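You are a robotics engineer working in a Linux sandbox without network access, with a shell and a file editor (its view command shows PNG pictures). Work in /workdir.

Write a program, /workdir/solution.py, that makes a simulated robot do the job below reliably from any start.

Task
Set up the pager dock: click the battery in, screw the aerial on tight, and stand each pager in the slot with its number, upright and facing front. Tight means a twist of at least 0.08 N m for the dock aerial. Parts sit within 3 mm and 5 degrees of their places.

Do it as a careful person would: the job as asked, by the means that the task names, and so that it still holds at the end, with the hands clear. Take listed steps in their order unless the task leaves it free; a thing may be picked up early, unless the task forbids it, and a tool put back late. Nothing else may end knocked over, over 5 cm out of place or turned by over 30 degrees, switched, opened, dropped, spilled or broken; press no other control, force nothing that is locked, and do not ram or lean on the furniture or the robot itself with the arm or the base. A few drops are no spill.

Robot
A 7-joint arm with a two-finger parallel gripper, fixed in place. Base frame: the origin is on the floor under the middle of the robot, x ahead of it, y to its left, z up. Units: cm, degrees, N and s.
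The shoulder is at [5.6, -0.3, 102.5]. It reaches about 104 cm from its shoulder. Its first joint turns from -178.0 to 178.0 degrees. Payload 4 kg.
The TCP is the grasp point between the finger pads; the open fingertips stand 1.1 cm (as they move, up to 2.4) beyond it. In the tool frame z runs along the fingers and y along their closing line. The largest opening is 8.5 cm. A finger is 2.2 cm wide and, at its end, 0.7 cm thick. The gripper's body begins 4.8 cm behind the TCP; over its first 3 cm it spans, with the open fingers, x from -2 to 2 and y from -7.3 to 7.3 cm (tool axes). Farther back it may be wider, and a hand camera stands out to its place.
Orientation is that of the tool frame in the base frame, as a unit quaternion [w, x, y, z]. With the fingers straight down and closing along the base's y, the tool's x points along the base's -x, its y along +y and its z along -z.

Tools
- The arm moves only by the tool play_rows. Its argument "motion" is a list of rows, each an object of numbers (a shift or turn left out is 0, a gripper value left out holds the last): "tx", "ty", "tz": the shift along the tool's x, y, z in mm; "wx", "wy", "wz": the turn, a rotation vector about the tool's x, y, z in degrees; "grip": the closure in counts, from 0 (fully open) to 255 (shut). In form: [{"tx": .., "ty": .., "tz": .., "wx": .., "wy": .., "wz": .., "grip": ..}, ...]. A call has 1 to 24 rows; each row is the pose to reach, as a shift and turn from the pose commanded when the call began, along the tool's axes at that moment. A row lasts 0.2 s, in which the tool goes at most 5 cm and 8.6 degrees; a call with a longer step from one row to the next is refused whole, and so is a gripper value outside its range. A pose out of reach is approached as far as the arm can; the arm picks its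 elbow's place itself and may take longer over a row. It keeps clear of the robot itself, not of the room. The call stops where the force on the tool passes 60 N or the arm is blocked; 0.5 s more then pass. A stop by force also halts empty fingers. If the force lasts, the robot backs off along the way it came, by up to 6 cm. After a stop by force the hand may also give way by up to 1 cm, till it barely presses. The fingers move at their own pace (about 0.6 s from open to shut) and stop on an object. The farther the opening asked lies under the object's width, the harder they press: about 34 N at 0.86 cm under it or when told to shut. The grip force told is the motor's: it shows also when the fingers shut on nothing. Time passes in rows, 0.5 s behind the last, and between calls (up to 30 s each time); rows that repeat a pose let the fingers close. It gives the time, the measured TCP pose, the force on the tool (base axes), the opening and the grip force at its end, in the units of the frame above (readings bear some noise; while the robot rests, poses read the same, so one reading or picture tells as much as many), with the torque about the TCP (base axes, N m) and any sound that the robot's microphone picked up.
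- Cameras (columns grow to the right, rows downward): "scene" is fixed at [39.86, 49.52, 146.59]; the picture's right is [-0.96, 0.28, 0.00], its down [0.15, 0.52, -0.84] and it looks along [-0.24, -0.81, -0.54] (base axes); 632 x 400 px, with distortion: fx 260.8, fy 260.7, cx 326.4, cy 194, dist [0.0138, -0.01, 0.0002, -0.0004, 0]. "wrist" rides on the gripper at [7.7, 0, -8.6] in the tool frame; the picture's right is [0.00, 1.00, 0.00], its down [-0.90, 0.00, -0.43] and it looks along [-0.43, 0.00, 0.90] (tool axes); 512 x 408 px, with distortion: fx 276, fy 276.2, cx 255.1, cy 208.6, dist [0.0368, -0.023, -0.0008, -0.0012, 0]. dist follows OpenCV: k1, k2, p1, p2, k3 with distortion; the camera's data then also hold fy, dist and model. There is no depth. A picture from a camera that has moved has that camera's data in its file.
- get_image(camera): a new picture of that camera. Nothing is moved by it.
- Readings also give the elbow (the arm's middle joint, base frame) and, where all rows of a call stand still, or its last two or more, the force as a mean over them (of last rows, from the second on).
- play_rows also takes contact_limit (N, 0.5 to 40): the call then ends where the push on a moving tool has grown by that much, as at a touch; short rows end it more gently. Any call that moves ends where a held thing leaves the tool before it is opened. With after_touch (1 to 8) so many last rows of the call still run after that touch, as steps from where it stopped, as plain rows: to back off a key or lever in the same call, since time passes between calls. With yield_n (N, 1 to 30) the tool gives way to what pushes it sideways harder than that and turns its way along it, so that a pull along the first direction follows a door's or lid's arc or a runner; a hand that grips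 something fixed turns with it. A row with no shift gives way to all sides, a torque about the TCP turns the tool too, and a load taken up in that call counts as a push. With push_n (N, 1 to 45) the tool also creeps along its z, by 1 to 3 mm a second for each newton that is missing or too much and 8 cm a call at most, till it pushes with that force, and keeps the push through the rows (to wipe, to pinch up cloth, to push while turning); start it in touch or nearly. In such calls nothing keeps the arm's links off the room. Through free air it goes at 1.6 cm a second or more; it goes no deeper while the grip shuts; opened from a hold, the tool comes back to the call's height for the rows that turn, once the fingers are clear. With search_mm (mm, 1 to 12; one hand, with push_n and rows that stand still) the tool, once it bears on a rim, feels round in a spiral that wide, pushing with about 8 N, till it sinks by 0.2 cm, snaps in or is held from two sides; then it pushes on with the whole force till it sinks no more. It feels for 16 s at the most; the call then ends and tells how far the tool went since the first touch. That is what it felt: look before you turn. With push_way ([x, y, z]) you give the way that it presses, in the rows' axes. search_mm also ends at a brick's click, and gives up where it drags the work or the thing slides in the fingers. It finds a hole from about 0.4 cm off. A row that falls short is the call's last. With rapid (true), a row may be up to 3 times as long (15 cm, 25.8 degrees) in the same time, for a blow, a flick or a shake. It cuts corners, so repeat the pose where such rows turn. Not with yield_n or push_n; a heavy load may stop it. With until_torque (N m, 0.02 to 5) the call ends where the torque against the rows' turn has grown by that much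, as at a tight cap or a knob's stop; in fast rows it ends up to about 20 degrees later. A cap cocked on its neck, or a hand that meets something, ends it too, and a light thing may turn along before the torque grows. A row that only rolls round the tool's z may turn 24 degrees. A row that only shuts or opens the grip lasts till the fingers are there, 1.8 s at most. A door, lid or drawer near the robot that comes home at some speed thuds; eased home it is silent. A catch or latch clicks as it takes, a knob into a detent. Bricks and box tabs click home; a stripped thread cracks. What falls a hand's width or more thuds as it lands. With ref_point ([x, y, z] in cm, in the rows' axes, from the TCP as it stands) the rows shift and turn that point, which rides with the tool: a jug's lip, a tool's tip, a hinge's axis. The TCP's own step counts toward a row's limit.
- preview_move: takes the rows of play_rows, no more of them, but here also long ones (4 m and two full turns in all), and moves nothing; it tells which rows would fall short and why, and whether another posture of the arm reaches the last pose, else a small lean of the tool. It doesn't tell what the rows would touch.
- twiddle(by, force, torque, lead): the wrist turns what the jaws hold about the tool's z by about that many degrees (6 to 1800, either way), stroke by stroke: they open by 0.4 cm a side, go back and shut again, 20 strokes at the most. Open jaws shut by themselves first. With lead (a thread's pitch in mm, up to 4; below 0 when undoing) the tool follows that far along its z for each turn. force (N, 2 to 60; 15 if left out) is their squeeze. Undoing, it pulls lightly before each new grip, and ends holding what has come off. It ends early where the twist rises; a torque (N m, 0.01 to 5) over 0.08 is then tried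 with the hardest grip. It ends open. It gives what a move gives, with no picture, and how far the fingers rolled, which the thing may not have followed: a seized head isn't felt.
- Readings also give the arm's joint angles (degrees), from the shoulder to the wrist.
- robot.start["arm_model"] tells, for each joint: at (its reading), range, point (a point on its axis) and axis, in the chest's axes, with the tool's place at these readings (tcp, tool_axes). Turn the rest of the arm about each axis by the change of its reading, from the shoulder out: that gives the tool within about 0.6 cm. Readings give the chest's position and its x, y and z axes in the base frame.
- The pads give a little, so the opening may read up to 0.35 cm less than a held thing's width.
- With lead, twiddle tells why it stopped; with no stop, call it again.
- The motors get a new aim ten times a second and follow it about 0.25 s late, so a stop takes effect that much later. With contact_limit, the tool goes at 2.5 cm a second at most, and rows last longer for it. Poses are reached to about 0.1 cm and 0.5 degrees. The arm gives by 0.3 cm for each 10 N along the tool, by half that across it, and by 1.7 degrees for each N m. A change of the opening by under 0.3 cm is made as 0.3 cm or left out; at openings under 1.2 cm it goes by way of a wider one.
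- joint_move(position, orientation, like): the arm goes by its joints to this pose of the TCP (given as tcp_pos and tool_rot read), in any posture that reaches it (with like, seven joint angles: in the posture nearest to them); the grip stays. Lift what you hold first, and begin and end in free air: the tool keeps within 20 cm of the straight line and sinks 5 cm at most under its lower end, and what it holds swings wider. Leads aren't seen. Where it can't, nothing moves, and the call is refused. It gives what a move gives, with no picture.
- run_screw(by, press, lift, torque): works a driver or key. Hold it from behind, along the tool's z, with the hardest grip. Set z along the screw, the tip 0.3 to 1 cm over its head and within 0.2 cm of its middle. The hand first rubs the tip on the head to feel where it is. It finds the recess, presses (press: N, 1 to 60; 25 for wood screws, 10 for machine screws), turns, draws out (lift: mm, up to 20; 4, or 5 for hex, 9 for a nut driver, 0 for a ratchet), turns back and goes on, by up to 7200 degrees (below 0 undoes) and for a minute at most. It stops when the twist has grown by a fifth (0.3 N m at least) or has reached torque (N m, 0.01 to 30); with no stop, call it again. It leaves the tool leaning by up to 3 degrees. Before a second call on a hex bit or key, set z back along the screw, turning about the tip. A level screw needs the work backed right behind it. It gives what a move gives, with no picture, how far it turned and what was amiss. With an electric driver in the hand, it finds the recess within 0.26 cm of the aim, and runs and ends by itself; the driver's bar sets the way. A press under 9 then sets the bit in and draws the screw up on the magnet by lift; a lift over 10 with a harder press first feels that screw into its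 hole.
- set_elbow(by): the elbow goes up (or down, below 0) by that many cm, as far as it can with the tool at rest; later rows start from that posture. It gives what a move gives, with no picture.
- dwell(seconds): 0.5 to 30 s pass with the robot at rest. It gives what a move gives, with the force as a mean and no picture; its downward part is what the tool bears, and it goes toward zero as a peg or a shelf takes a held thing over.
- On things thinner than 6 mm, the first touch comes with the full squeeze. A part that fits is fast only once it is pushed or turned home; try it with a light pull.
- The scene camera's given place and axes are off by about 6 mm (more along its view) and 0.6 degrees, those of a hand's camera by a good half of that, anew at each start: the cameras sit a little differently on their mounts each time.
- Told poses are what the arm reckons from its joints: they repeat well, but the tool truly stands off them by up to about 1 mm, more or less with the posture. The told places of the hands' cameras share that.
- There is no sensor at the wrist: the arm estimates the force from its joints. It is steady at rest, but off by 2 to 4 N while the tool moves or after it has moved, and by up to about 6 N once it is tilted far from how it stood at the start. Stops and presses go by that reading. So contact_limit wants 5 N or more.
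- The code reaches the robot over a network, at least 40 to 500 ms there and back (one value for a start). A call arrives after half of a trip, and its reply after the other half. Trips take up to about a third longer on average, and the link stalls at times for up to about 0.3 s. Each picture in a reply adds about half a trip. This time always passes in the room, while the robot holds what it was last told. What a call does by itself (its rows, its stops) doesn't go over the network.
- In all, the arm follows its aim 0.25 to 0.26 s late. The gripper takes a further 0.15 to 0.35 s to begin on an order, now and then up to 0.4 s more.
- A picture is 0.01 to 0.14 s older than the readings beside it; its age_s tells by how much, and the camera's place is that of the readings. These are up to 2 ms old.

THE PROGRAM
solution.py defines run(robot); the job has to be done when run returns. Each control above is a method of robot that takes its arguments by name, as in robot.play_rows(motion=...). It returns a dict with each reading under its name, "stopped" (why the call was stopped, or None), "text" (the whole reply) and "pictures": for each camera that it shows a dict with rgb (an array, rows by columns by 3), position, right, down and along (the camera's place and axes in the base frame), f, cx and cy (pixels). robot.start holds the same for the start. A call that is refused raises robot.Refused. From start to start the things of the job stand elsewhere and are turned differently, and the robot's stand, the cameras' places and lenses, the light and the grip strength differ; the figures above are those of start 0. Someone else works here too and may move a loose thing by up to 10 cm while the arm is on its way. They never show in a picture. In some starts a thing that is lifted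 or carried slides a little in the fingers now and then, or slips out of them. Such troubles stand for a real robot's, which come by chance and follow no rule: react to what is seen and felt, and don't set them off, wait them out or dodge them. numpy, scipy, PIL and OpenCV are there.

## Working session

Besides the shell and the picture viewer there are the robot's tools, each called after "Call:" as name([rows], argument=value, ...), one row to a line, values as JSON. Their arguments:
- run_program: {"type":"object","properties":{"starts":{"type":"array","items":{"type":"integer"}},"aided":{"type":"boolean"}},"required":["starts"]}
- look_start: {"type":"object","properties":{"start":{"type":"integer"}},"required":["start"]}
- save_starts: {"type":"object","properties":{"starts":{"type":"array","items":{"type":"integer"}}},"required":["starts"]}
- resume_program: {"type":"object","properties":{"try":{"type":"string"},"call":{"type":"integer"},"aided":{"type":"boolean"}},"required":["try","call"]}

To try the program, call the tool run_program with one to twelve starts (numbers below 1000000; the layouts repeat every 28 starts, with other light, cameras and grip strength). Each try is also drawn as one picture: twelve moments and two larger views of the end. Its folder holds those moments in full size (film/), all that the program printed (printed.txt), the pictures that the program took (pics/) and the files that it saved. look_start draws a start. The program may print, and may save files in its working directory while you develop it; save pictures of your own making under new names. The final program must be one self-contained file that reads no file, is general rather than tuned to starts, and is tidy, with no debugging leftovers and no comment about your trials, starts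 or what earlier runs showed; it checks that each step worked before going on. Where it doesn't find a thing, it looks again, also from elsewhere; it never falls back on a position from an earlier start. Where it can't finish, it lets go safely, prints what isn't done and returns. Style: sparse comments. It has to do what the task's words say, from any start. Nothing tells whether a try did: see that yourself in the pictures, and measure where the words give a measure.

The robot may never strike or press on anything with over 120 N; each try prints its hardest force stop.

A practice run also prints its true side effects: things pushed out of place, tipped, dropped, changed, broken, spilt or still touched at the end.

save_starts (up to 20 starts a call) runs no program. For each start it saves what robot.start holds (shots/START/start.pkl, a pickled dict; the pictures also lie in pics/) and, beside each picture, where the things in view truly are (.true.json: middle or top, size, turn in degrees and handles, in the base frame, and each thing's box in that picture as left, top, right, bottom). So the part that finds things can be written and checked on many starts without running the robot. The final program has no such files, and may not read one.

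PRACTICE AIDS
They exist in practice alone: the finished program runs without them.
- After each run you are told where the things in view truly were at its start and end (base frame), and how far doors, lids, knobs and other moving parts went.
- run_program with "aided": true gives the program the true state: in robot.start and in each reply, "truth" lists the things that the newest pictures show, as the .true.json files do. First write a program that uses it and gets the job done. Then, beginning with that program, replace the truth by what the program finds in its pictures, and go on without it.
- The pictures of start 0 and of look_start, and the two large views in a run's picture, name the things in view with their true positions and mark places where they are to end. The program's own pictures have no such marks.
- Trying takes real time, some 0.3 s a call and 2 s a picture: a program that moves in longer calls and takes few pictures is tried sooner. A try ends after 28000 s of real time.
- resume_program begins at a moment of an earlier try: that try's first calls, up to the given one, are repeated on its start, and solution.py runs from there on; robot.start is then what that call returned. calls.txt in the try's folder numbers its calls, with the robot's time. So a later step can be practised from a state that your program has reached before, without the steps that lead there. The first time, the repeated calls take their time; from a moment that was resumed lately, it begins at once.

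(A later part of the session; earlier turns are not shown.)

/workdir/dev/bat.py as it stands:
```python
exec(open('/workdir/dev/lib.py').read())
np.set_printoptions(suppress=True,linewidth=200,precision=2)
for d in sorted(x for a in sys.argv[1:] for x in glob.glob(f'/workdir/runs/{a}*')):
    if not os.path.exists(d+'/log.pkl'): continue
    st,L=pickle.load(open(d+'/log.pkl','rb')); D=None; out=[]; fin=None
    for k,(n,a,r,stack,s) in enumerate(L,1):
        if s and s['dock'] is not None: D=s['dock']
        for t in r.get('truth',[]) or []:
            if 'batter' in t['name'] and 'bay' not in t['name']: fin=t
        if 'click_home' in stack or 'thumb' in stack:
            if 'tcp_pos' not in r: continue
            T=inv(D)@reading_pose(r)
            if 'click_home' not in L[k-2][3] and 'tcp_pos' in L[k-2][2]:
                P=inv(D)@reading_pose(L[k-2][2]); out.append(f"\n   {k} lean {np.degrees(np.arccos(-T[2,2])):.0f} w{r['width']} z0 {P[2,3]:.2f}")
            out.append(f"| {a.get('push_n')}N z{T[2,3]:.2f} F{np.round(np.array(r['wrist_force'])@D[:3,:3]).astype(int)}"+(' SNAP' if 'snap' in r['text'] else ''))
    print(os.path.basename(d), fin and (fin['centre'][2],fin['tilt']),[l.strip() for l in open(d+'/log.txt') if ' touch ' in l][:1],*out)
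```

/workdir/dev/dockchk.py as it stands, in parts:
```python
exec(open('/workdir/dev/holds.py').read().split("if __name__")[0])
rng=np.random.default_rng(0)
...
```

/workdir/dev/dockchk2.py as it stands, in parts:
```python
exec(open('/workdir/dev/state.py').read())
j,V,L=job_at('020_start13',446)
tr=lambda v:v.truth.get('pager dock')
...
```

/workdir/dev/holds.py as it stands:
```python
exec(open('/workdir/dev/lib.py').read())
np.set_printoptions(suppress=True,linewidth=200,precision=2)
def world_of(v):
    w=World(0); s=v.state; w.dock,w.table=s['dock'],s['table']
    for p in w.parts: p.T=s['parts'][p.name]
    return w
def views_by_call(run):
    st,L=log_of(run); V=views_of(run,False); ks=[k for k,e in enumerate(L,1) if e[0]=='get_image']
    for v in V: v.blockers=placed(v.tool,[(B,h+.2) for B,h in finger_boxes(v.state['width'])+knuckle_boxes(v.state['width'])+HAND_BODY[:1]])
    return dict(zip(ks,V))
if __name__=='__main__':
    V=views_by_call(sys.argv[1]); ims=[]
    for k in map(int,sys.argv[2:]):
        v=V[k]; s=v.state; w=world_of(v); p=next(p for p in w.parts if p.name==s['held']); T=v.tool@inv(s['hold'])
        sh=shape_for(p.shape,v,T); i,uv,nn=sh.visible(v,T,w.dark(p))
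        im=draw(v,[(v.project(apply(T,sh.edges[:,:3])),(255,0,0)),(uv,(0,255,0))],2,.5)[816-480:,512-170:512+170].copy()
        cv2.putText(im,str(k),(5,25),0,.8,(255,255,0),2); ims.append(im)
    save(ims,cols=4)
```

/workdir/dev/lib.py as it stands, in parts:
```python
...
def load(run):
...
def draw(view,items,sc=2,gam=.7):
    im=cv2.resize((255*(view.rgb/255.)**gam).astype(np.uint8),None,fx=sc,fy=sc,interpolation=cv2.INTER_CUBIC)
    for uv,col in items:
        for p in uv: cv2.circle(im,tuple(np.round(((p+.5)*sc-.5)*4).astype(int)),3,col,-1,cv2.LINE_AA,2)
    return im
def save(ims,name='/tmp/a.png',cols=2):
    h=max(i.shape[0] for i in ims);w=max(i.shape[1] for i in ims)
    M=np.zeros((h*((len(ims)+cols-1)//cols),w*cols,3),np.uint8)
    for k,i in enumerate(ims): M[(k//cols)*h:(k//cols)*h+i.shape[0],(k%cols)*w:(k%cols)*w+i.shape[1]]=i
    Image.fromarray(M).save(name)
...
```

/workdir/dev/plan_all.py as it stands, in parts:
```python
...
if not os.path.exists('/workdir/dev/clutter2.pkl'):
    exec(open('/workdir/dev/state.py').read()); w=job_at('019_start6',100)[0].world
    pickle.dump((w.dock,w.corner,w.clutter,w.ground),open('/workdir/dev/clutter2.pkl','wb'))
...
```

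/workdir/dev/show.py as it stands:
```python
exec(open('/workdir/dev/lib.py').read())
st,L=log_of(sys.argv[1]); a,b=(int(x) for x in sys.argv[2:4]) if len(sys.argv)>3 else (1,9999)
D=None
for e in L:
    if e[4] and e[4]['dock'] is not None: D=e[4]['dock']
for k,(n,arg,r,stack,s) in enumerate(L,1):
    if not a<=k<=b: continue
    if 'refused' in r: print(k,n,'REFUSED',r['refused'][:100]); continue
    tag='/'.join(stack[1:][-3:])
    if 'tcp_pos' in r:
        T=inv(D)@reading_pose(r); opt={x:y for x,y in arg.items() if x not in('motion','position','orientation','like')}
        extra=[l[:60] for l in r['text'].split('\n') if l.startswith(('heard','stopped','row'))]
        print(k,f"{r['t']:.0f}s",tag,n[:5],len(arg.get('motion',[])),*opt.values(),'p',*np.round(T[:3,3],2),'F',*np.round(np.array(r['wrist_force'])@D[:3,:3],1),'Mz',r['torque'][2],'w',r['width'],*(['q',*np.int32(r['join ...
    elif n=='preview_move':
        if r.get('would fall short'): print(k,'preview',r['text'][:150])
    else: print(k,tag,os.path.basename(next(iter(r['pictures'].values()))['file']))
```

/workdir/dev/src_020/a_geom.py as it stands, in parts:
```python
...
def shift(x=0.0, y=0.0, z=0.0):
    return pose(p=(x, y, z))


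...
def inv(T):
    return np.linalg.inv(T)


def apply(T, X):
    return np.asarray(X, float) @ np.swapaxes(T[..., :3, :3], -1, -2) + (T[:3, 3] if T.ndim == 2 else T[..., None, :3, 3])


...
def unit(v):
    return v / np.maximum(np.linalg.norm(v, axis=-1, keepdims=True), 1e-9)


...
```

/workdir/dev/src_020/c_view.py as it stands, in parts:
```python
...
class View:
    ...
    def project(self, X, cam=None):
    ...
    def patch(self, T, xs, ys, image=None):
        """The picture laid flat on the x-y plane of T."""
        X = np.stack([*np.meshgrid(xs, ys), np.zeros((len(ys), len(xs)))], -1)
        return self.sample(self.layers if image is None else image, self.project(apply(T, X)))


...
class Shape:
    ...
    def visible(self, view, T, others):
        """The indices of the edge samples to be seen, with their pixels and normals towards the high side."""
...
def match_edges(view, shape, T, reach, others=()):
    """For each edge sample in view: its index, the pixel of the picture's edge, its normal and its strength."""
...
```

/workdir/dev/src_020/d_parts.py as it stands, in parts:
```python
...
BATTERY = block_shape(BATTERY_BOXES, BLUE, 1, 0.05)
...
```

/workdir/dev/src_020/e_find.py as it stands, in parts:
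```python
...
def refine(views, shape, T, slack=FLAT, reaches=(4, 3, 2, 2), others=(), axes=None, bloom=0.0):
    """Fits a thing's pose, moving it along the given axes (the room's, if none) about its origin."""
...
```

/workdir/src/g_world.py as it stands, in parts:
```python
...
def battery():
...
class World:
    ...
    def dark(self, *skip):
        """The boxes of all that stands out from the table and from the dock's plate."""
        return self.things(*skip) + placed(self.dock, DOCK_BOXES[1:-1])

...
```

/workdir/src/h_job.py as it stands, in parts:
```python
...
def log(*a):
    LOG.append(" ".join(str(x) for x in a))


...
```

Call:
run_program(starts=[9,21,3,22], aided=true)

```text
start 9: the program ran to its end; ended at 154 s after 75 calls; force stops 0; side effects: none; picture: runs/021_start9/film.png
truly, at the start (base frame, cm): number six pager middle [42.1, -42.4, 91.6], turned -161.0 degrees; number three pager middle [32.0, -42.7, 91.6], turned 163.0 degrees; number eight pager middle [23.0, -40.8, 91.6], turned 170.0 degrees; number one pager middle [15.7, -42.8, 91.6], turned -178.0 degrees; number four pager middle [8.8, -42.6, 91.6], turned -177.0 degrees; number seven pager middle [-0.7, -42.2, 91.6], turned -179.0 degrees; number two pager middle [33.2, -54.7, 91.6], turned -167.0 degrees; number five pager middle [2.8, -54.1, 91.6], turned 156.0 degrees; dock battery middle [3.3, -71.7, 92.0], turned -156.0 degrees; dock aerial middle [41.6, -56.2, 94.4], turned 161.0 degrees; pager dock middle [19.0, -60.5, 93.1], turned 180.0 degrees; lid middle [35.0, -67.5, 111.9], turned 180.0 degrees; water bottle middle [35.0, -67.5, 101.5], turned 180.0 degrees
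truly, at the end (base frame, cm): number six pager middle [42.1, -42.4, 91.6], turned -161.0 degrees; number three pager middle [32.0, -42.7, 91.6], turned 163.0 degrees; number eight pager middle [23.0, -40.8, 91.6], turned 170.0 degrees; number one pager middle [15.7, -42.8, 91.6], turned -178.0 degrees; number four pager middle [8.8, -42.6, 91.6], turned -177.0 degrees; number seven pager middle [-0.7, -42.2, 91.6], turned -179.0 degrees; number two pager middle [33.2, -54.7, 91.6], turned -167.0 degrees; number five pager middle [2.8, -54.1, 91.6], turned 156.0 degrees; dock battery middle [22.0, -68.0, 94.2], turned 180.0 degrees; dock aerial middle [41.6, -56.2, 94.4], turned 161.0 degrees; pager dock middle [19.0, -60.5, 93.1], turned 180.0 degrees; lid middle [35.0, -67.5, 111.9], turned 180.0 degrees; water bottle middle [35.0, -67.5, 101.5], turned 180.0 degrees; rubber stamp middle [23.0, -76.0, 94.8], turned 180.0 degrees; lid middle [46.0, -67.7, 102.5], turned 180.0 degrees; takeaway cup middle [46.0, -67.5, 96.5], turned 180.0 degrees
truly, parts that move: microwave door turns from 0 (shut) to 100 (open) degrees: 0 at the start, 0 to 0 on the way, 0 at the end; power slider slides from 0 (shut) to 12 (open) mm: 12 at the start, 12 to 12 on the way, 12 at the end; print key slides from 0 (shut) to 2 (open) mm: -0 at the start, -0 to -0 on the way, -0 at the end; paper lid turns from 0 (shut) to 100 (open) degrees: -0 at the start, -0 to -0 on the way, -0 at the end
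Not done: aerial, pager 1, pager 2, pager 3, pager 4, pager 5, pager 6, pager 7, pager 8.
cpu 9

start 21: the program ran to its end; ended at 137 s after 75 calls; force stops 0; side effects: none; picture: runs/021_start21/film.png
truly, at the start (base frame, cm): number six pager middle [58.6, -13.0, 91.6], turned -143.0 degrees; number three pager middle [53.2, -21.0, 91.6], turned -163.0 degrees; number eight pager middle [47.5, -27.1, 91.6], turned -135.0 degrees; number one pager middle [41.3, -32.3, 91.6], turned -144.0 degrees; number four pager middle [35.6, -37.8, 91.6], turned -132.0 degrees; number seven pager middle [30.3, -44.6, 91.6], turned -114.0 degrees; number two pager middle [62.6, -30.0, 91.6], turned -145.0 degrees; number five pager middle [38.9, -52.9, 91.6], turned -141.0 degrees; dock battery middle [49.8, -57.2, 92.0], turned -148.0 degrees; dock aerial middle [69.2, -23.1, 94.4], turned -114.0 degrees
truly, at the end (base frame, cm): number six pager middle [58.6, -13.0, 91.6], turned -143.0 degrees; number three pager middle [53.2, -21.0, 91.6], turned -163.0 degrees; number eight pager middle [47.5, -27.1, 91.6], turned -135.0 degrees; number one pager middle [41.3, -32.3, 91.6], turned -144.0 degrees; number four pager middle [35.6, -37.8, 91.6], turned -132.0 degrees; number seven pager middle [30.3, -44.6, 91.6], turned -114.0 degrees; number two pager middle [62.6, -30.0, 91.6], turned -145.0 degrees; number five pager middle [38.9, -52.9, 91.6], turned -141.0 degrees; dock battery middle [63.7, -46.7, 94.2], turned -135.0 degrees; dock aerial middle [69.2, -23.1, 94.4], turned -114.0 degrees; pager dock middle [56.2, -43.5, 93.1], turned -135.0 degrees; lid middle [72.5, -37.1, 111.9], turned -135.0 degrees; water bottle middle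 [72.5, -37.1, 101.5], turned -135.0 degrees; rubber stamp middle [70.0, -51.6, 94.8], turned -135.0 degrees; lid middle [80.4, -29.4, 102.5], turned -135.0 degrees; takeaway cup middle [80.3, -29.3, 96.5], turned -135.0 degrees
truly, parts that move: microwave door turns from 0 (shut) to 100 (open) degrees: 0 at the start, 0 to 0 on the way, 0 at the end; power slider slides from 0 (shut) to 12 (open) mm: 12 at the start, 12 to 12 on the way, 12 at the end; print key slides from 0 (shut) to 2 (open) mm: -0 at the start, -0 to -0 on the way, -0 at the end; paper lid turns from 0 (shut) to 100 (open) degrees: -0 at the start, -0 to -0 on the way, -0 at the end
Not done: aerial, pager 1, pager 2, pager 3, pager 4, pager 5, pager 6, pager 7, pager 8.
cpu 10

start 3: the program ran to its end; ended at 216 s after 105 calls; force stops 0; side effects: none; picture: runs/021_start3/film.png
truly, at the start (base frame, cm): number six pager middle [58.3, -8.8, 91.6], turned -147.0 degrees; number three pager middle [45.9, -12.4, 91.6], turned -132.0 degrees; number eight pager middle [40.5, -17.4, 91.6], turned -144.0 degrees; number one pager middle [34.3, -24.4, 91.6], turned -139.0 degrees; number four pager middle [27.8, -29.7, 91.6], turned -132.0 degrees; number seven pager middle [24.5, -36.4, 91.6], turned -125.0 degrees; number two pager middle [54.2, -21.7, 91.6], turned -126.0 degrees; number five pager middle [35.1, -43.1, 91.6], turned -135.0 degrees; dock battery middle [39.4, -51.6, 92.0], turned -128.0 degrees; dock aerial middle [64.3, -19.0, 94.4], turned -130.0 degrees; lid middle [65.4, -30.0, 111.9], turned -135.0 degrees; water bottle middle [65.4, -30.0, 101.5], turned -135.0 degrees; lid middle [73.3, -22.4, 102.5], turned -135.0 degrees; pager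 dock middle [49.2, -36.4, 93.1], turned -135.0 degrees; takeaway cup middle [73.2, -22.3, 96.5], turned -135.0 degrees; taped box of rice middle [83.8, -11.7, 93.4], turned -132.0 degrees
truly, at the end (base frame, cm): number six pager middle [58.3, -8.8, 91.6], turned -147.0 degrees; number three pager middle [45.9, -12.4, 91.6], turned -132.0 degrees; number eight pager middle [40.5, -17.4, 91.6], turned -144.0 degrees; number one pager middle [34.3, -24.4, 91.6], turned -139.0 degrees; number four pager middle [27.8, -29.7, 91.6], turned -132.0 degrees; number seven pager middle [24.5, -36.4, 91.6], turned -125.0 degrees; number two pager middle [54.2, -21.7, 91.6], turned -126.0 degrees; number five pager middle [35.1, -43.1, 91.6], turned -135.0 degrees; dock battery middle [56.6, -39.6, 94.2], turned -135.0 degrees; dock aerial middle [64.3, -19.0, 94.4], turned -130.0 degrees; pager dock middle [49.2, -36.4, 93.1], turned -135.0 degrees; lid middle [65.4, -30.0, 111.9], turned -135.0 degrees; water bottle middle [65.4, -30.0, 101.5], turned -135.0 degrees; rubber stamp middle [62.9, -44.5, 94.8], turned -135.0 degrees; lid middle [73.3, -22.4, 102.5], turned -135.0 degrees; takeaway cup middle [73.2, -22.3, 96.5], turned -135.0 degrees
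truly, parts that move: power slider slides from 0 (shut) to 12 (open) mm: 12 at the start, 12 to 12 on the way, 12 at the end; print key slides from 0 (shut) to 2 (open) mm: -0 at the start, -0 to -0 on the way, -0 at the end; microwave door turns from 0 (shut) to 100 (open) degrees: 0 at the start, 0 to 0 on the way, 0 at the end; paper lid turns from 0 (shut) to 100 (open) degrees: -0 at the start, -0 to -0 on the way, -0 at the end
Trouble: no way to the battery.
Not done: aerial, pager 1, pager 2, pager 3, pager 4, pager 5, pager 6, pager 7, pager 8.
cpu 16

start 22: the program ran to its end; ended at 269 s after 138 calls; force stops 0; side effects: none; picture: runs/021_start22/film.png
truly, at the start (base frame, cm): number six pager middle [51.6, -47.5, 91.6], turned -163.0 degrees; number three pager middle [36.5, -42.3, 91.6], turned -178.0 degrees; number eight pager middle [27.8, -41.7, 91.6], turned -173.0 degrees; number one pager middle [21.0, -42.6, 91.6], turned 178.0 degrees; number four pager middle [14.2, -41.0, 91.6], turned -178.0 degrees; number seven pager middle [6.3, -42.4, 91.6], turned -169.0 degrees; number two pager middle [37.5, -55.7, 91.6], turned -175.0 degrees; number five pager middle [6.6, -54.5, 91.6], turned 151.0 degrees; dock battery middle [10.5, -76.1, 92.0], turned 175.0 degrees; dock aerial middle [44.4, -48.1, 94.4], turned -179.0 degrees; pager dock middle [24.0, -60.5, 93.1], turned 180.0 degrees; lid middle [40.0, -67.5, 111.9], turned 180.0 degrees; water bottle middle [40.0, -67.5, 101.5], turned 180.0 degrees
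truly, at the end (base frame, cm): number six pager middle [51.6, -47.5, 91.6], turned -163.0 degrees; number three pager middle [36.5, -42.3, 91.6], turned -178.0 degrees; number eight pager middle [27.8, -41.7, 91.6], turned -173.0 degrees; number one pager middle [21.0, -42.6, 91.6], turned 178.0 degrees; number four pager middle [14.2, -41.0, 91.6], turned -178.0 degrees; number seven pager middle [6.3, -42.4, 91.6], turned -169.0 degrees; number two pager middle [37.5, -55.7, 91.6], turned -175.0 degrees; number five pager middle [6.6, -54.5, 91.6], turned 151.0 degrees; dock battery middle [27.0, -68.1, 94.2], turned 180.0 degrees; dock aerial middle [44.4, -48.1, 94.4], turned -179.0 degrees; pager dock middle [24.0, -60.6, 93.1], turned 180.0 degrees; lid middle [40.0, -67.5, 111.9], turned 180.0 degrees; water bottle middle [40.0, -67.5, 101.5], turned 180.0 degrees; rubber stamp middle [28.0, -76.0, 94.8], turned 180.0 degrees; lid middle [51.0, -67.7, 102.5], turned 180.0 degrees; takeaway cup middle [51.0, -67.5, 96.5], turned 180.0 degrees
truly, parts that move: microwave door turns from 0 (shut) to 100 (open) degrees: 0 at the start, 0 to 0 on the way, 0 at the end; power slider slides from 0 (shut) to 12 (open) mm: 12 at the start, 12 to 12 on the way, 12 at the end; print key slides from 0 (shut) to 2 (open) mm: -0 at the start, -0 to -0 on the way, -0 at the end; paper lid turns from 0 (shut) to 100 (open) degrees: -0 at the start, -0 to -0 on the way, -0 at the end; ink pad lid turns from 0 (shut) to 180 (open) degrees: 180 at the start, 180 to 180 on the way, 180 at the end
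Trouble: the battery isn't where it was.
Not done: aerial, pager 1, pager 2, pager 3, pager 4, pager 5, pager 6, pager 7, pager 8.
cpu 12
```

```bash
cd /workdir && python dev/bat.py 021 | cut -c1-330; for s in 9 21 3 22; do echo == $s; cut -c1-90 runs/021_start$s/log.txt; done; python - <<'E'
import pickle,glob
for d in sorted(glob.glob('/workdir/runs/021*')):
    st,L=pickle.load(open(d+'/log.pkl','rb')); o=[]
    for k,(n,a,r,stack,s) in enumerate(L,1):
        for t in r.get('truth',[]) or []:
            if t['name']=='dock battery' and n=='get_image' and 'survey' not in stack: o.append((k,t['centre'][2],t['tilt']))
    print(d[-8:],o)
E
```

```text
021_start21 (94.2, 0) ['47 touch (0, 0) 1.16'] 
   48 lean 22 w5.52 z0 6.05 | 13N z5.92 F[ 1 -8 12] | 20N z5.34 F[ 0 -6 16] SNAP | 3N z5.36 F[ 1 -5  2] | NoneN z14.71 F[-2 -1  0] 
   59 lean 42 w0.0 z0 14.71 | NoneN z14.71 F[-2 -1  0] 
   60 lean 24 w0.0 z0 14.71 | NoneN z10.12 F[ 1 -1  2] 
   61 lean 24 w0.0 z0 10.12 | NoneN z7.06 F[-1 -3  6] 
   62 lean 25 w0.0 z0 7.06 | 13N z7.05 F[ 0 -5 13] 
   63 lean 25 w0.0 z0 7.05 | 20N z7.05 F[ 0 -6 19] 
   64 lean 26 w0.0 z0 7.05 | 27N z7.04 F[ 1 -8 27] 
   65 lean 26 w0.0 z0 7.04 | 35N z7.04 F[ 1 -9 35] 
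   66 lean 27 w0.0 z0 7.04 | 45N z7.06 F[ 0 -5  7] 
   67 lean 24 w0.0 z0 7.06 | 3N z7.04 F[-1 -1  3] 
   68 lean 24 w0.0 z0 7.04 | NoneN z17.01 F[-1 -1  0] 
   69 lean 24 w8.48 z0 17.01 | NoneN z16.90 F[-1 -1  0] 
   70 lean 24 w8.48 z0 16.90 | NoneN z16.90 F[-1 -1  0] 
   71 lean 43 w8.48 z0 16.90 | NoneN z14.72 F[-1 -1  0]
021_start22 (94.2, 0) ['52 touch (0, 0) 0.14'] 
   53 lean 23 w5.47 z0 6.13 | 13N z6.10 F[ 1 -3 12] | 20N z6.09 F[-2 -3 17] | 27N z6.03 F[ 1 -7 26] | 35N z5.93 F[ 1 -8 33] | 45N z5.70 F[1 0 2] | 3N z5.78 F[0 0 2] 
   94 lean 33 w5.47 z0 6.31 | 13N z6.30 F[ 0 -2 11] | 20N z6.23 F[ 2 -4 17] | 27N z6.18 F[ 4 -9 27] | 35N z6.14 F[ 6 -8 34] | 45N z6.04 F[ 4 -2  1] | 3N z6.00 F[ 2 -1  2] | NoneN z19.24 F[-1 -2 -3] 
   106 lean 12 w0.0 z0 19.24 | NoneN z19.24 F[-1 -2 -3] 
   107 lean 24 w0.0 z0 19.24 | NoneN z10.28 F[ 0  1 -1] 
   108 lean 24 w0.0 z0 10.28 | NoneN z7.37 F[ 1 -4  1] 
   109 lean 25 w0.0 z0 7.37 | 13N z7.32 F[ 2 -6 13] 
   110 lean 25 w0.0 z0 7.32 | 20N z7.23 F[ 4 -8 20] 
   111 lean 26 w0.0 z0 7.23 | 27N z7.22 F[ 3 -6 26] 
   112 lean 26 w0.0 z0 7.22 | 35N z7.20 F[ 3 -8 35] 
   113 lean 27 w0.0 z0 7.20 | 45N z7.26 F[ 3 -4  2] 
   114 lean 24 w0.0 z0 7.26 | 3N z7.27 F[ 2 -4  3] 
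   115 lean 24 w0.0 z0 7.27 | NoneN z16.77 F[ 0  0 -4] 
   116 lean 24 w8.51 z0 16.77 | NoneN z16.73 F[ 0  0 -4] 
   117 lean 24 w8.51 z0 16.73 | NoneN z16.72 F[ 1 -1 -3] 
   118 lean 43 w8.51 z0 16.72 | NoneN z14.66 F[ 2 -1  0] | NoneN z14.62 F[ 2 -1  0] 
   122 lean 43 w0.0 z0 14.62 | NoneN z14.62 F[ 2 -1  0] 
   123 lean 24 w0.0 z0 14.62 | NoneN z10.17 F[ 1 -1  2] 
   124 lean 24 w0.0 z0 10.17 | NoneN z7.29 F[ 2 -2  0] 
   125 lean 25 w0.0 z0 7.29 | 13N z7.28 F[ 3 -6 13] 
   126 lean 25 w0.0 z0 7.28 | 20N z7.26 F[ 4 -7 20] 
   127 lean 25 w0.0 z0 7.26 | 27N z7.25 F[ 3 -7 27] 
   128 lean 26 w0.0 z0 7.25 | 35N z7.24 F[  4 -10  35] 
   129 lean 27 w0.0 z0 7.24 | 45N z7.01 F[ 0 -3  1] SNAP 
   130 lean 24 w0.0 z0 7.01 | 3N z7.02 F[1 0 2] 
   131 lean 24 w0.0 z0 7.02 | NoneN z16.62 F[ 1 -1  0] 
   132 lean 24 w8.51 z0 16.62 | NoneN z16.63 F[ 1 -1  0] 
   133 lean 24 w8.51 z0 16.63 | NoneN z16.67 F[ 1 -2 -1] 
   134 lean 42 w8.51 z0 16.67 | NoneN z14.61 F[ 1 -2 -1]
021_start3 (94.2, 0) ['76 touch (0, 0) 0.62'] 
   77 lean 12 w3.47 z0 6.21 | 13N z6.01 F[ 2 -5 11] | 20N z5.56 F[ 1 -6 19] SNAP | 3N z5.56 F[ 1 -2  3] | NoneN z17.01 F[ 1 -2  1] 
   87 lean 31 w0.0 z0 17.01 | NoneN z26.91 F[ 3 -4  1] 
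   88 lean 12 w0.0 z0 26.91 | NoneN z26.89 F[ 2 -1  2] 
   89 lean 12 w0.0 z0 26.89 | NoneN z9.88 F[ 1 -2  1] 
   90 lean 12 w0.0 z0 9.88 | NoneN z6.98 F[ 0 -4  1] 
   91 lean 12 w0.0 z0 6.98 | 13N z6.97 F[ 1 -8 13] 
   92 lean 13 w0.0 z0 6.97 | 20N z6.97 F[ 0 -6 20] 
   93 lean 13 w0.0 z0 6.97 | 27N z6.97 F[ 0 -9 27] 
   94 lean 13 w0.0 z0 6.97 | 35N z6.97 F[  2 -10  35] 
   95 lean 14 w0.0 z0 6.97 | 45N z6.97 F[  1 -10  45] 
   96 lean 10 w0.0 z0 6.97 | 3N z6.96 F[2 0 4] 
   97 lean 10 w0.0 z0 6.96 | NoneN z16.70 F[ 1 -3  1] 
   98 lean 10 w8.51 z0 16.70 | NoneN z16.70 F[ 1 -3  1] 
   99 lean 10 w8.51 z0 16.70 | NoneN z25.34 F[ 2 -2 -1] 
   100 lean 42 w8.51 z0 25.34 | NoneN z26.69 F[-1 -3  1] 
   101 lean 42 w8.51 z0 26.69 | NoneN z14.69 F[ 2 -3  1]
021_start9 (94.2, 0) ['47 touch (0, 0) 0.45'] 
   48 lean 23 w5.5 z0 5.80 | 13N z5.37 F[ 0 -6  9] SNAP | 3N z5.37 F[ 0 -3  3] | NoneN z14.66 F[-2 -4  1] 
   58 lean 12 w0.0 z0 14.66 | NoneN z14.01 F[ 0 -2  1] 
   59 lean 12 w0.0 z0 14.01 | NoneN z10.01 F[-2 -2  1] 
   60 lean 12 w0.0 z0 10.01 | NoneN z7.03 F[-2 -4  7] 
   61 lean 13 w0.0 z0 7.03 | 13N z7.02 F[-1 -6 13] 
   62 lean 13 w0.0 z0 7.02 | 20N z7.02 F[-1 -6 20] 
   63 lean 13 w0.0 z0 7.02 | 27N z7.01 F[ 0 -7 27] 
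   64 lean 14 w0.0 z0 7.01 | 35N z7.01 F[-1 -8 35] 
   65 lean 14 w0.0 z0 7.01 | 45N z7.04 F[-1 -3  2] 
   66 lean 12 w0.0 z0 7.04 | 3N z7.02 F[-1 -1  3] 
   67 lean 12 w0.0 z0 7.02 | NoneN z16.77 F[ 0 -2 -2] 
   68 lean 12 w8.5 z0 16.77 | NoneN z16.83 F[ 0 -2 -1] 
   69 lean 12 w8.5 z0 16.83 | NoneN z19.30 F[ 0 -2  0] 
   70 lean 43 w8.5 z0 19.30 | NoneN z22.66 F[-1 -3  1] 
   71 lean 42 w8.5 z0 22.66 | NoneN z14.64 F[-2 -4  0]
== 9
32 move battery True [[0.0, 0.4, -0.9], [0.0, -0.3, 2.1]]
36 sight [-0.02 -0.1  -0.78] 0.64
38 sight [0.03 0.08 0.17] 0.9
42 hold [-0.01  0.   -0.12  0.   -0.   -0.  ] 1.0 1.1
45 hold [-0.    0.04 -0.03  0.   -0.   -0.  ] 0.62 1.1
47 touch (0, 0) 0.45
49 in 0.02
55 dock [-0.04  0.06  0.06] 0.71
55 seat battery [ 0.   -0.02  0.06 -0.11  0.19  0.  ] 1.0
55 clicked True
72 dock [0.01 0.01 0.02] 0.7
72 seat battery [ 0.02 -0.04  0.05 -0.1   0.27 -0.  ] 1.0
== 21
32 move battery True [[0.0, 0.4, -0.9], [0.0, -0.3, 2.1]]
36 sight [-0.03 -0.1   0.48] 0.78
38 sight [ 0.02  0.09 -1.52] 0.86
42 hold [ 0.02 -0.01 -0.09  0.    0.    0.  ] 0.98 0.9
45 hold [ 0.01 -0.21  0.53 -0.    0.    0.  ] 0.58 9.5
47 touch (0, 0) 1.16
50 in 0.47
56 dock [-0.1   0.09  0.08] 0.74
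56 seat battery [-0.04 -0.02  0.1  -0.1  -0.17 -0.  ] 1.0
56 clicked True
72 dock [-0.04  0.06  0.08] 0.73
72 seat battery [-0.01 -0.01  0.05 -0.12  0.13 -0.  ] 1.0
== 3
32 move battery True [[0.0, 0.0, -1.0], [0.0, 0.0, 1.8]]
50 TROUBLE no way to the battery
55 dock [-0.01 -0.01 -0.03] 0.79
61 move battery True [[-0.2, 0.0, -1.0], [0.2, -0.0, 2.3]]
65 sight [ 0.01 -0.07 -0.53] 0.97
67 sight [-0.06  0.01  0.32] 1.0
71 hold [ 0.01 -0.03 -0.06  0.    0.    0.  ] 1.0 0.9
74 hold [ 0.01 -0.03 -0.09  0.    0.    0.  ] 0.98 1.1
76 touch (0, 0) 0.62
79 in -0.03
84 dock [-0.   -0.01 -0.02] 0.61
84 seat battery [-0.01  0.01 -0.09  0.06  0.23 -0.  ] 0.92
84 clicked True
102 dock [-0.03  0.04  0.1 ] 0.64
102 seat battery [-0.02  0.01 -0.03  0.06  0.15 -0.  ] 0.95
== 22
31 move battery True [[0.0, 0.4, -0.9], [0.0, -0.3, 2.1]]
35 sight [ 0.02 -0.09  0.53] 0.68
37 sight [-0.03  0.06 -0.92] 0.88
41 hold [-0.01 -0.04 -0.08  0.    0.    0.  ] 1.0 0.6
44 hold [-0.   -0.37 -0.61 -0.   -0.   -0.  ] 0.84 5.6
47 dock [-0.02  0.04  0.01] 0.86
50 hold [-0.01 -0.02 -0.06 -0.   -0.   -0.  ] 0.8 0.3
52 touch (0, 0) 0.14
58 in -0.21
64 dock [-0.02  0.03  0.01] 0.77
64 seat battery [ 0.03  0.07  0.79  0.12  0.19 -0.  ] 0.67
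64 move battery True [[0.0, 0.4, -0.9], [0.0, -0.3, 2.1]]
68 sight [ 0.05 -0.16  0.4 ] 0.5
68 TROUBLE the battery isn't where it was
74 dock [-0.    0.05  0.07] 0.81
77 dock [-0.   -0.01  0.02] 0.77
77 seat battery [ 0.04  0.07  0.79  0.11 -0.06 -0.  ] 0.66
77 move battery True [[0.0, 0.5, -0.8], [0.0, -0.5, 2.1]]
82 sight [-0.03  0.11 -0.03] 0.64
84 sight [-0.04 -0.17 -1.93] 0.52
88 hold [-0.04  0.23 -0.64  0.   -0.    0.  ] 0.69 12.0
91 hold [-0.01 -0.   -0.01 -0.   -0.    0.  ] 0.7 0.2
93 touch (0, 0) 0.16
99 in -0.15
104 dock [-0.02 -0.01 -0.21] 0.71
104 seat battery [-0.   -0.09  0.25 -0.18  0.12  0.  ] 0.91
119 dock [-0.03  0.06  0.05] 0.73
119 seat battery [ 0.02 -0.08  0.21 -0.14  0.48  0.  ] 0.95
119 clicked False
135 dock [-0.01  0.03  0.01] 0.75
135 seat battery [ 0.01 -0.01  0.01 -0.14  0.42 -0.  ] 1.0
_start21 [(36, 92.0, 0), (38, 92.0, 0), (42, 95.5, 0), (45, 97.9, 0), (56, 94.2, 0), (57, 94.2, 0), (72, 94.2, 0), (73, 94.2, 0)]
_start22 [(35, 92.0, 0), (37, 92.0, 0), (41, 95.5, 0), (44, 97.9, 0), (47, 103.7, 20), (50, 98.5, 0), (64, 94.6, 16), (68, 94.6, 16), (74, 94.6, 16), (77, 94.6, 16), (82, 94.6, 16), (84, 94.6, 16), (88, 98.1, 16), (91, 98.3, 16), (104, 94.6, 12), (119, 94.6, 13), (120, 94.6, 13), (135, 94.2, 0), (136, 94.2, 0)]
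1_start3 [(55, 92.0, 0), (58, 92.0, 0), (61, 92.0, 0), (65, 92.0, 0), (67, 92.0, 0), (71, 95.5, 0), (74, 98.0, 0), (84, 94.2, 0), (85, 94.2, 0), (102, 94.2, 0), (103, 94.2, 0)]
1_start9 [(36, 92.0, 0), (38, 92.0, 0), (42, 95.5, 0), (45, 97.9, 0), (55, 94.2, 0), (56, 94.2, 0), (72, 94.2, 0), (73, 94.2, 0)]
```

```bash
cd /workdir && cat > dev/bv.py <<'E'
exec(open('/workdir/dev/holds.py').read().split("if __name__")[0])
ims=[]
for a in sys.argv[1:]:
    run,ks=a.split(':'); V=views_by_call(run)
    for k in map(int,ks.split(',')):
        v=V[k]; s=v.state; w=world_of(v); p=w.battery
        T=v.tool@inv(s['hold']) if s['held'] else p.T if p.T is not None else w.dock@p.seats[0]
        i,uv,nn,st=match_edges(v,BATTERY,T,4,w.dark(p)); u0=BATTERY.visible(v,T,w.dark(p))[1]
        c=np.int32(v.project(T[:3,3])*2); im=draw(v,[(u0,(0,255,0)),(uv[st>.04],(255,0,0))],2,.7)
        im=np.pad(im,((200,200),(200,200),(0,0)))[c[1]+50:c[1]+350,c[0]+10:c[0]+390].copy(); cv2.putText(im,f'{run[-2:]} {k}',(5,25),0,.8,(255,255,0),2); ims.append(im)
save(ims,cols=4)
E
python dev/bv.py 021_start22:35,37,41,44,64,104 021_start21:45 021_start9:45; python dev/show.py 021_start22 57 57 | cut -c1-250
```

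```text
57 110s click_home/press/push play_ 7 45 [-0.4065081911856089, 0.005530723689600142, 0.913630396601642] p -3.08 7.62 5.7 F 0.6 -0.1 1.9 Mz 0.04 w 5.53 stopped in row 7: the arm was blocked; the commanded pose is
```

View /tmp/a.png

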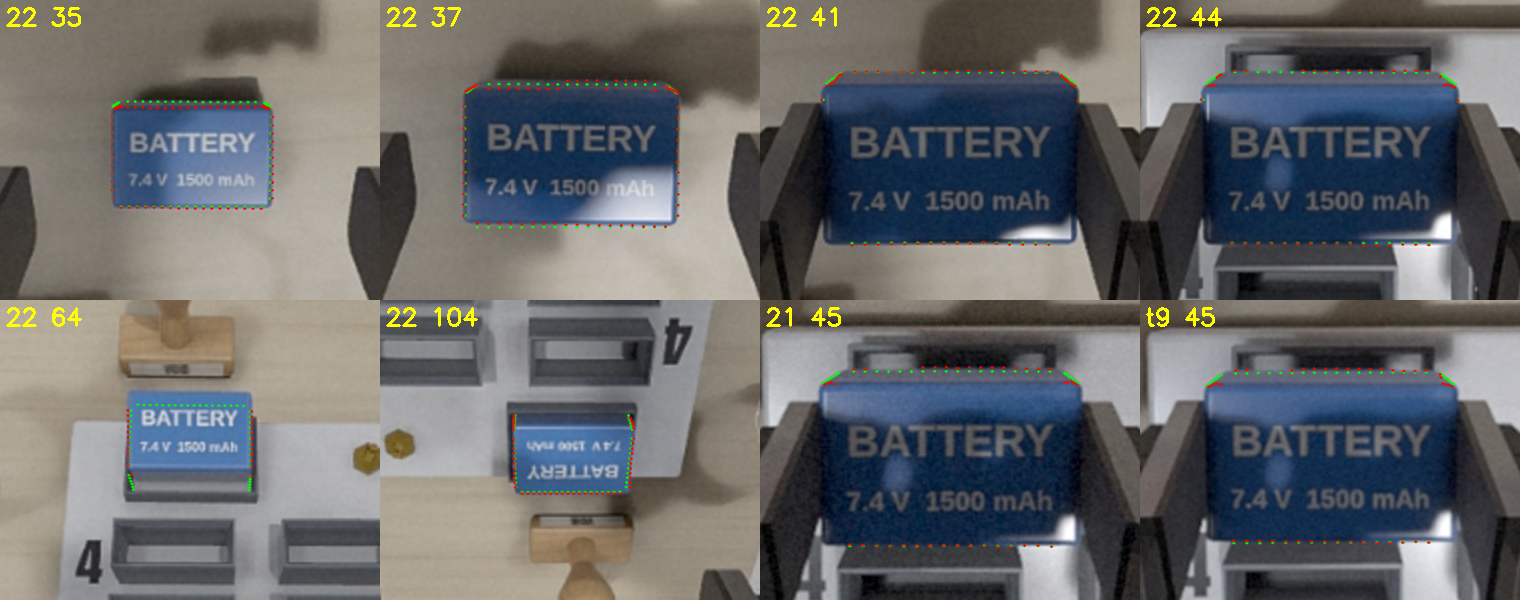

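```bash
cd /workdir && cat > dev/letters.py <<'E'
exec(open('/workdir/dev/holds.py').read().split("if __name__")[0])
xs=np.arange(-3,3.001,.01); ys=np.arange(2,-2.001,-.01); acc=[]
for run in ('021_start3','020_start13','020_start20','020_start16','019_start6','020_start18','020_start24','017_start1','017_start25'):
    V=views_by_call(run)
    for k,v in V.items():
        if 'sight' in v.stack and v.state['parts']['battery'] is not None and np.linalg.norm((v.tool-v.state['parts']['battery'])[:3,3])<6 and v.state['parts']['battery'][2,3]<93:
            w=world_of(v); T,sh=refine([v],BATTERY,w.battery.T,(1,1,.3,0,0,5),(4,3,2,2),w.dark(w.battery),bloom=1.0)
            print(run,k,round(sh,2),round(T[2,3]-w.table,2),np.round(unit(apply(inv(T),v.eye)),2))
            if sh>.93: p=v.patch(T@shift(z=1.1),xs,ys,v.colour); acc.append(p/np.median(p[100:300,100:500,2]))
A=np.mean(acc,0); r=A[...,0]; lo,hi=np.percentile(r[100:300,70:530],[30,97]); r=np.clip((r-lo)/(hi-lo),0,1)
im=cv2.resize(np.uint8(255*np.dstack([r]*3)),None,fx=2.5,fy=2.5)
for x in np.arange(-2.5,2.6,.5): cv2.line(im,(int((x+3)*250),0),(int((x+3)*250),1000),(255,0,0),1); cv2.putText(im,str(x),(int((x+3)*250)+2,170),0,.6,(255,255,0),1)
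for y in np.arange(-1.5,1.6,.5): cv2.line(im,(0,int((2-y)*250)),(1500,int((2-y)*250)),(255,0,0),1); cv2.putText(im,str(y),(90,int((2-y)*250)-2),0,.6,(255,255,0),1)
Image.fromarray(im).save('/tmp/a.png'); np.save('/tmp/r.npy',r); print(len(acc))
E
python dev/letters.py
```

```text
021_start3 67 1.0 1.03 [-0.37 -0.    0.93]
020_start13 36 0.95 1.06 [ 0.02 -0.35  0.93]
020_start13 53 1.0 0.92 [-0.22 -0.03  0.98]
020_start20 48 0.8 1.07 [ 0.   -0.22  0.97]
020_start20 65 1.0 0.89 [-0.22  0.    0.98]
020_start16 38 1.0 0.85 [-0.24 -0.01  0.97]
019_start6 36 0.97 1.02 [0.03 0.36 0.93]
020_start18 38 1.0 1.12 [0.02 0.36 0.93]
020_start24 38 1.0 1.06 [0.03 0.35 0.93]
017_start1 33 0.99 0.99 [ 0.36 -0.    0.93]
017_start25 41 0.0 1.1 [-0.01  0.52  0.86]
017_start25 68 1.0 0.97 [0.51 0.01 0.86]
10
```

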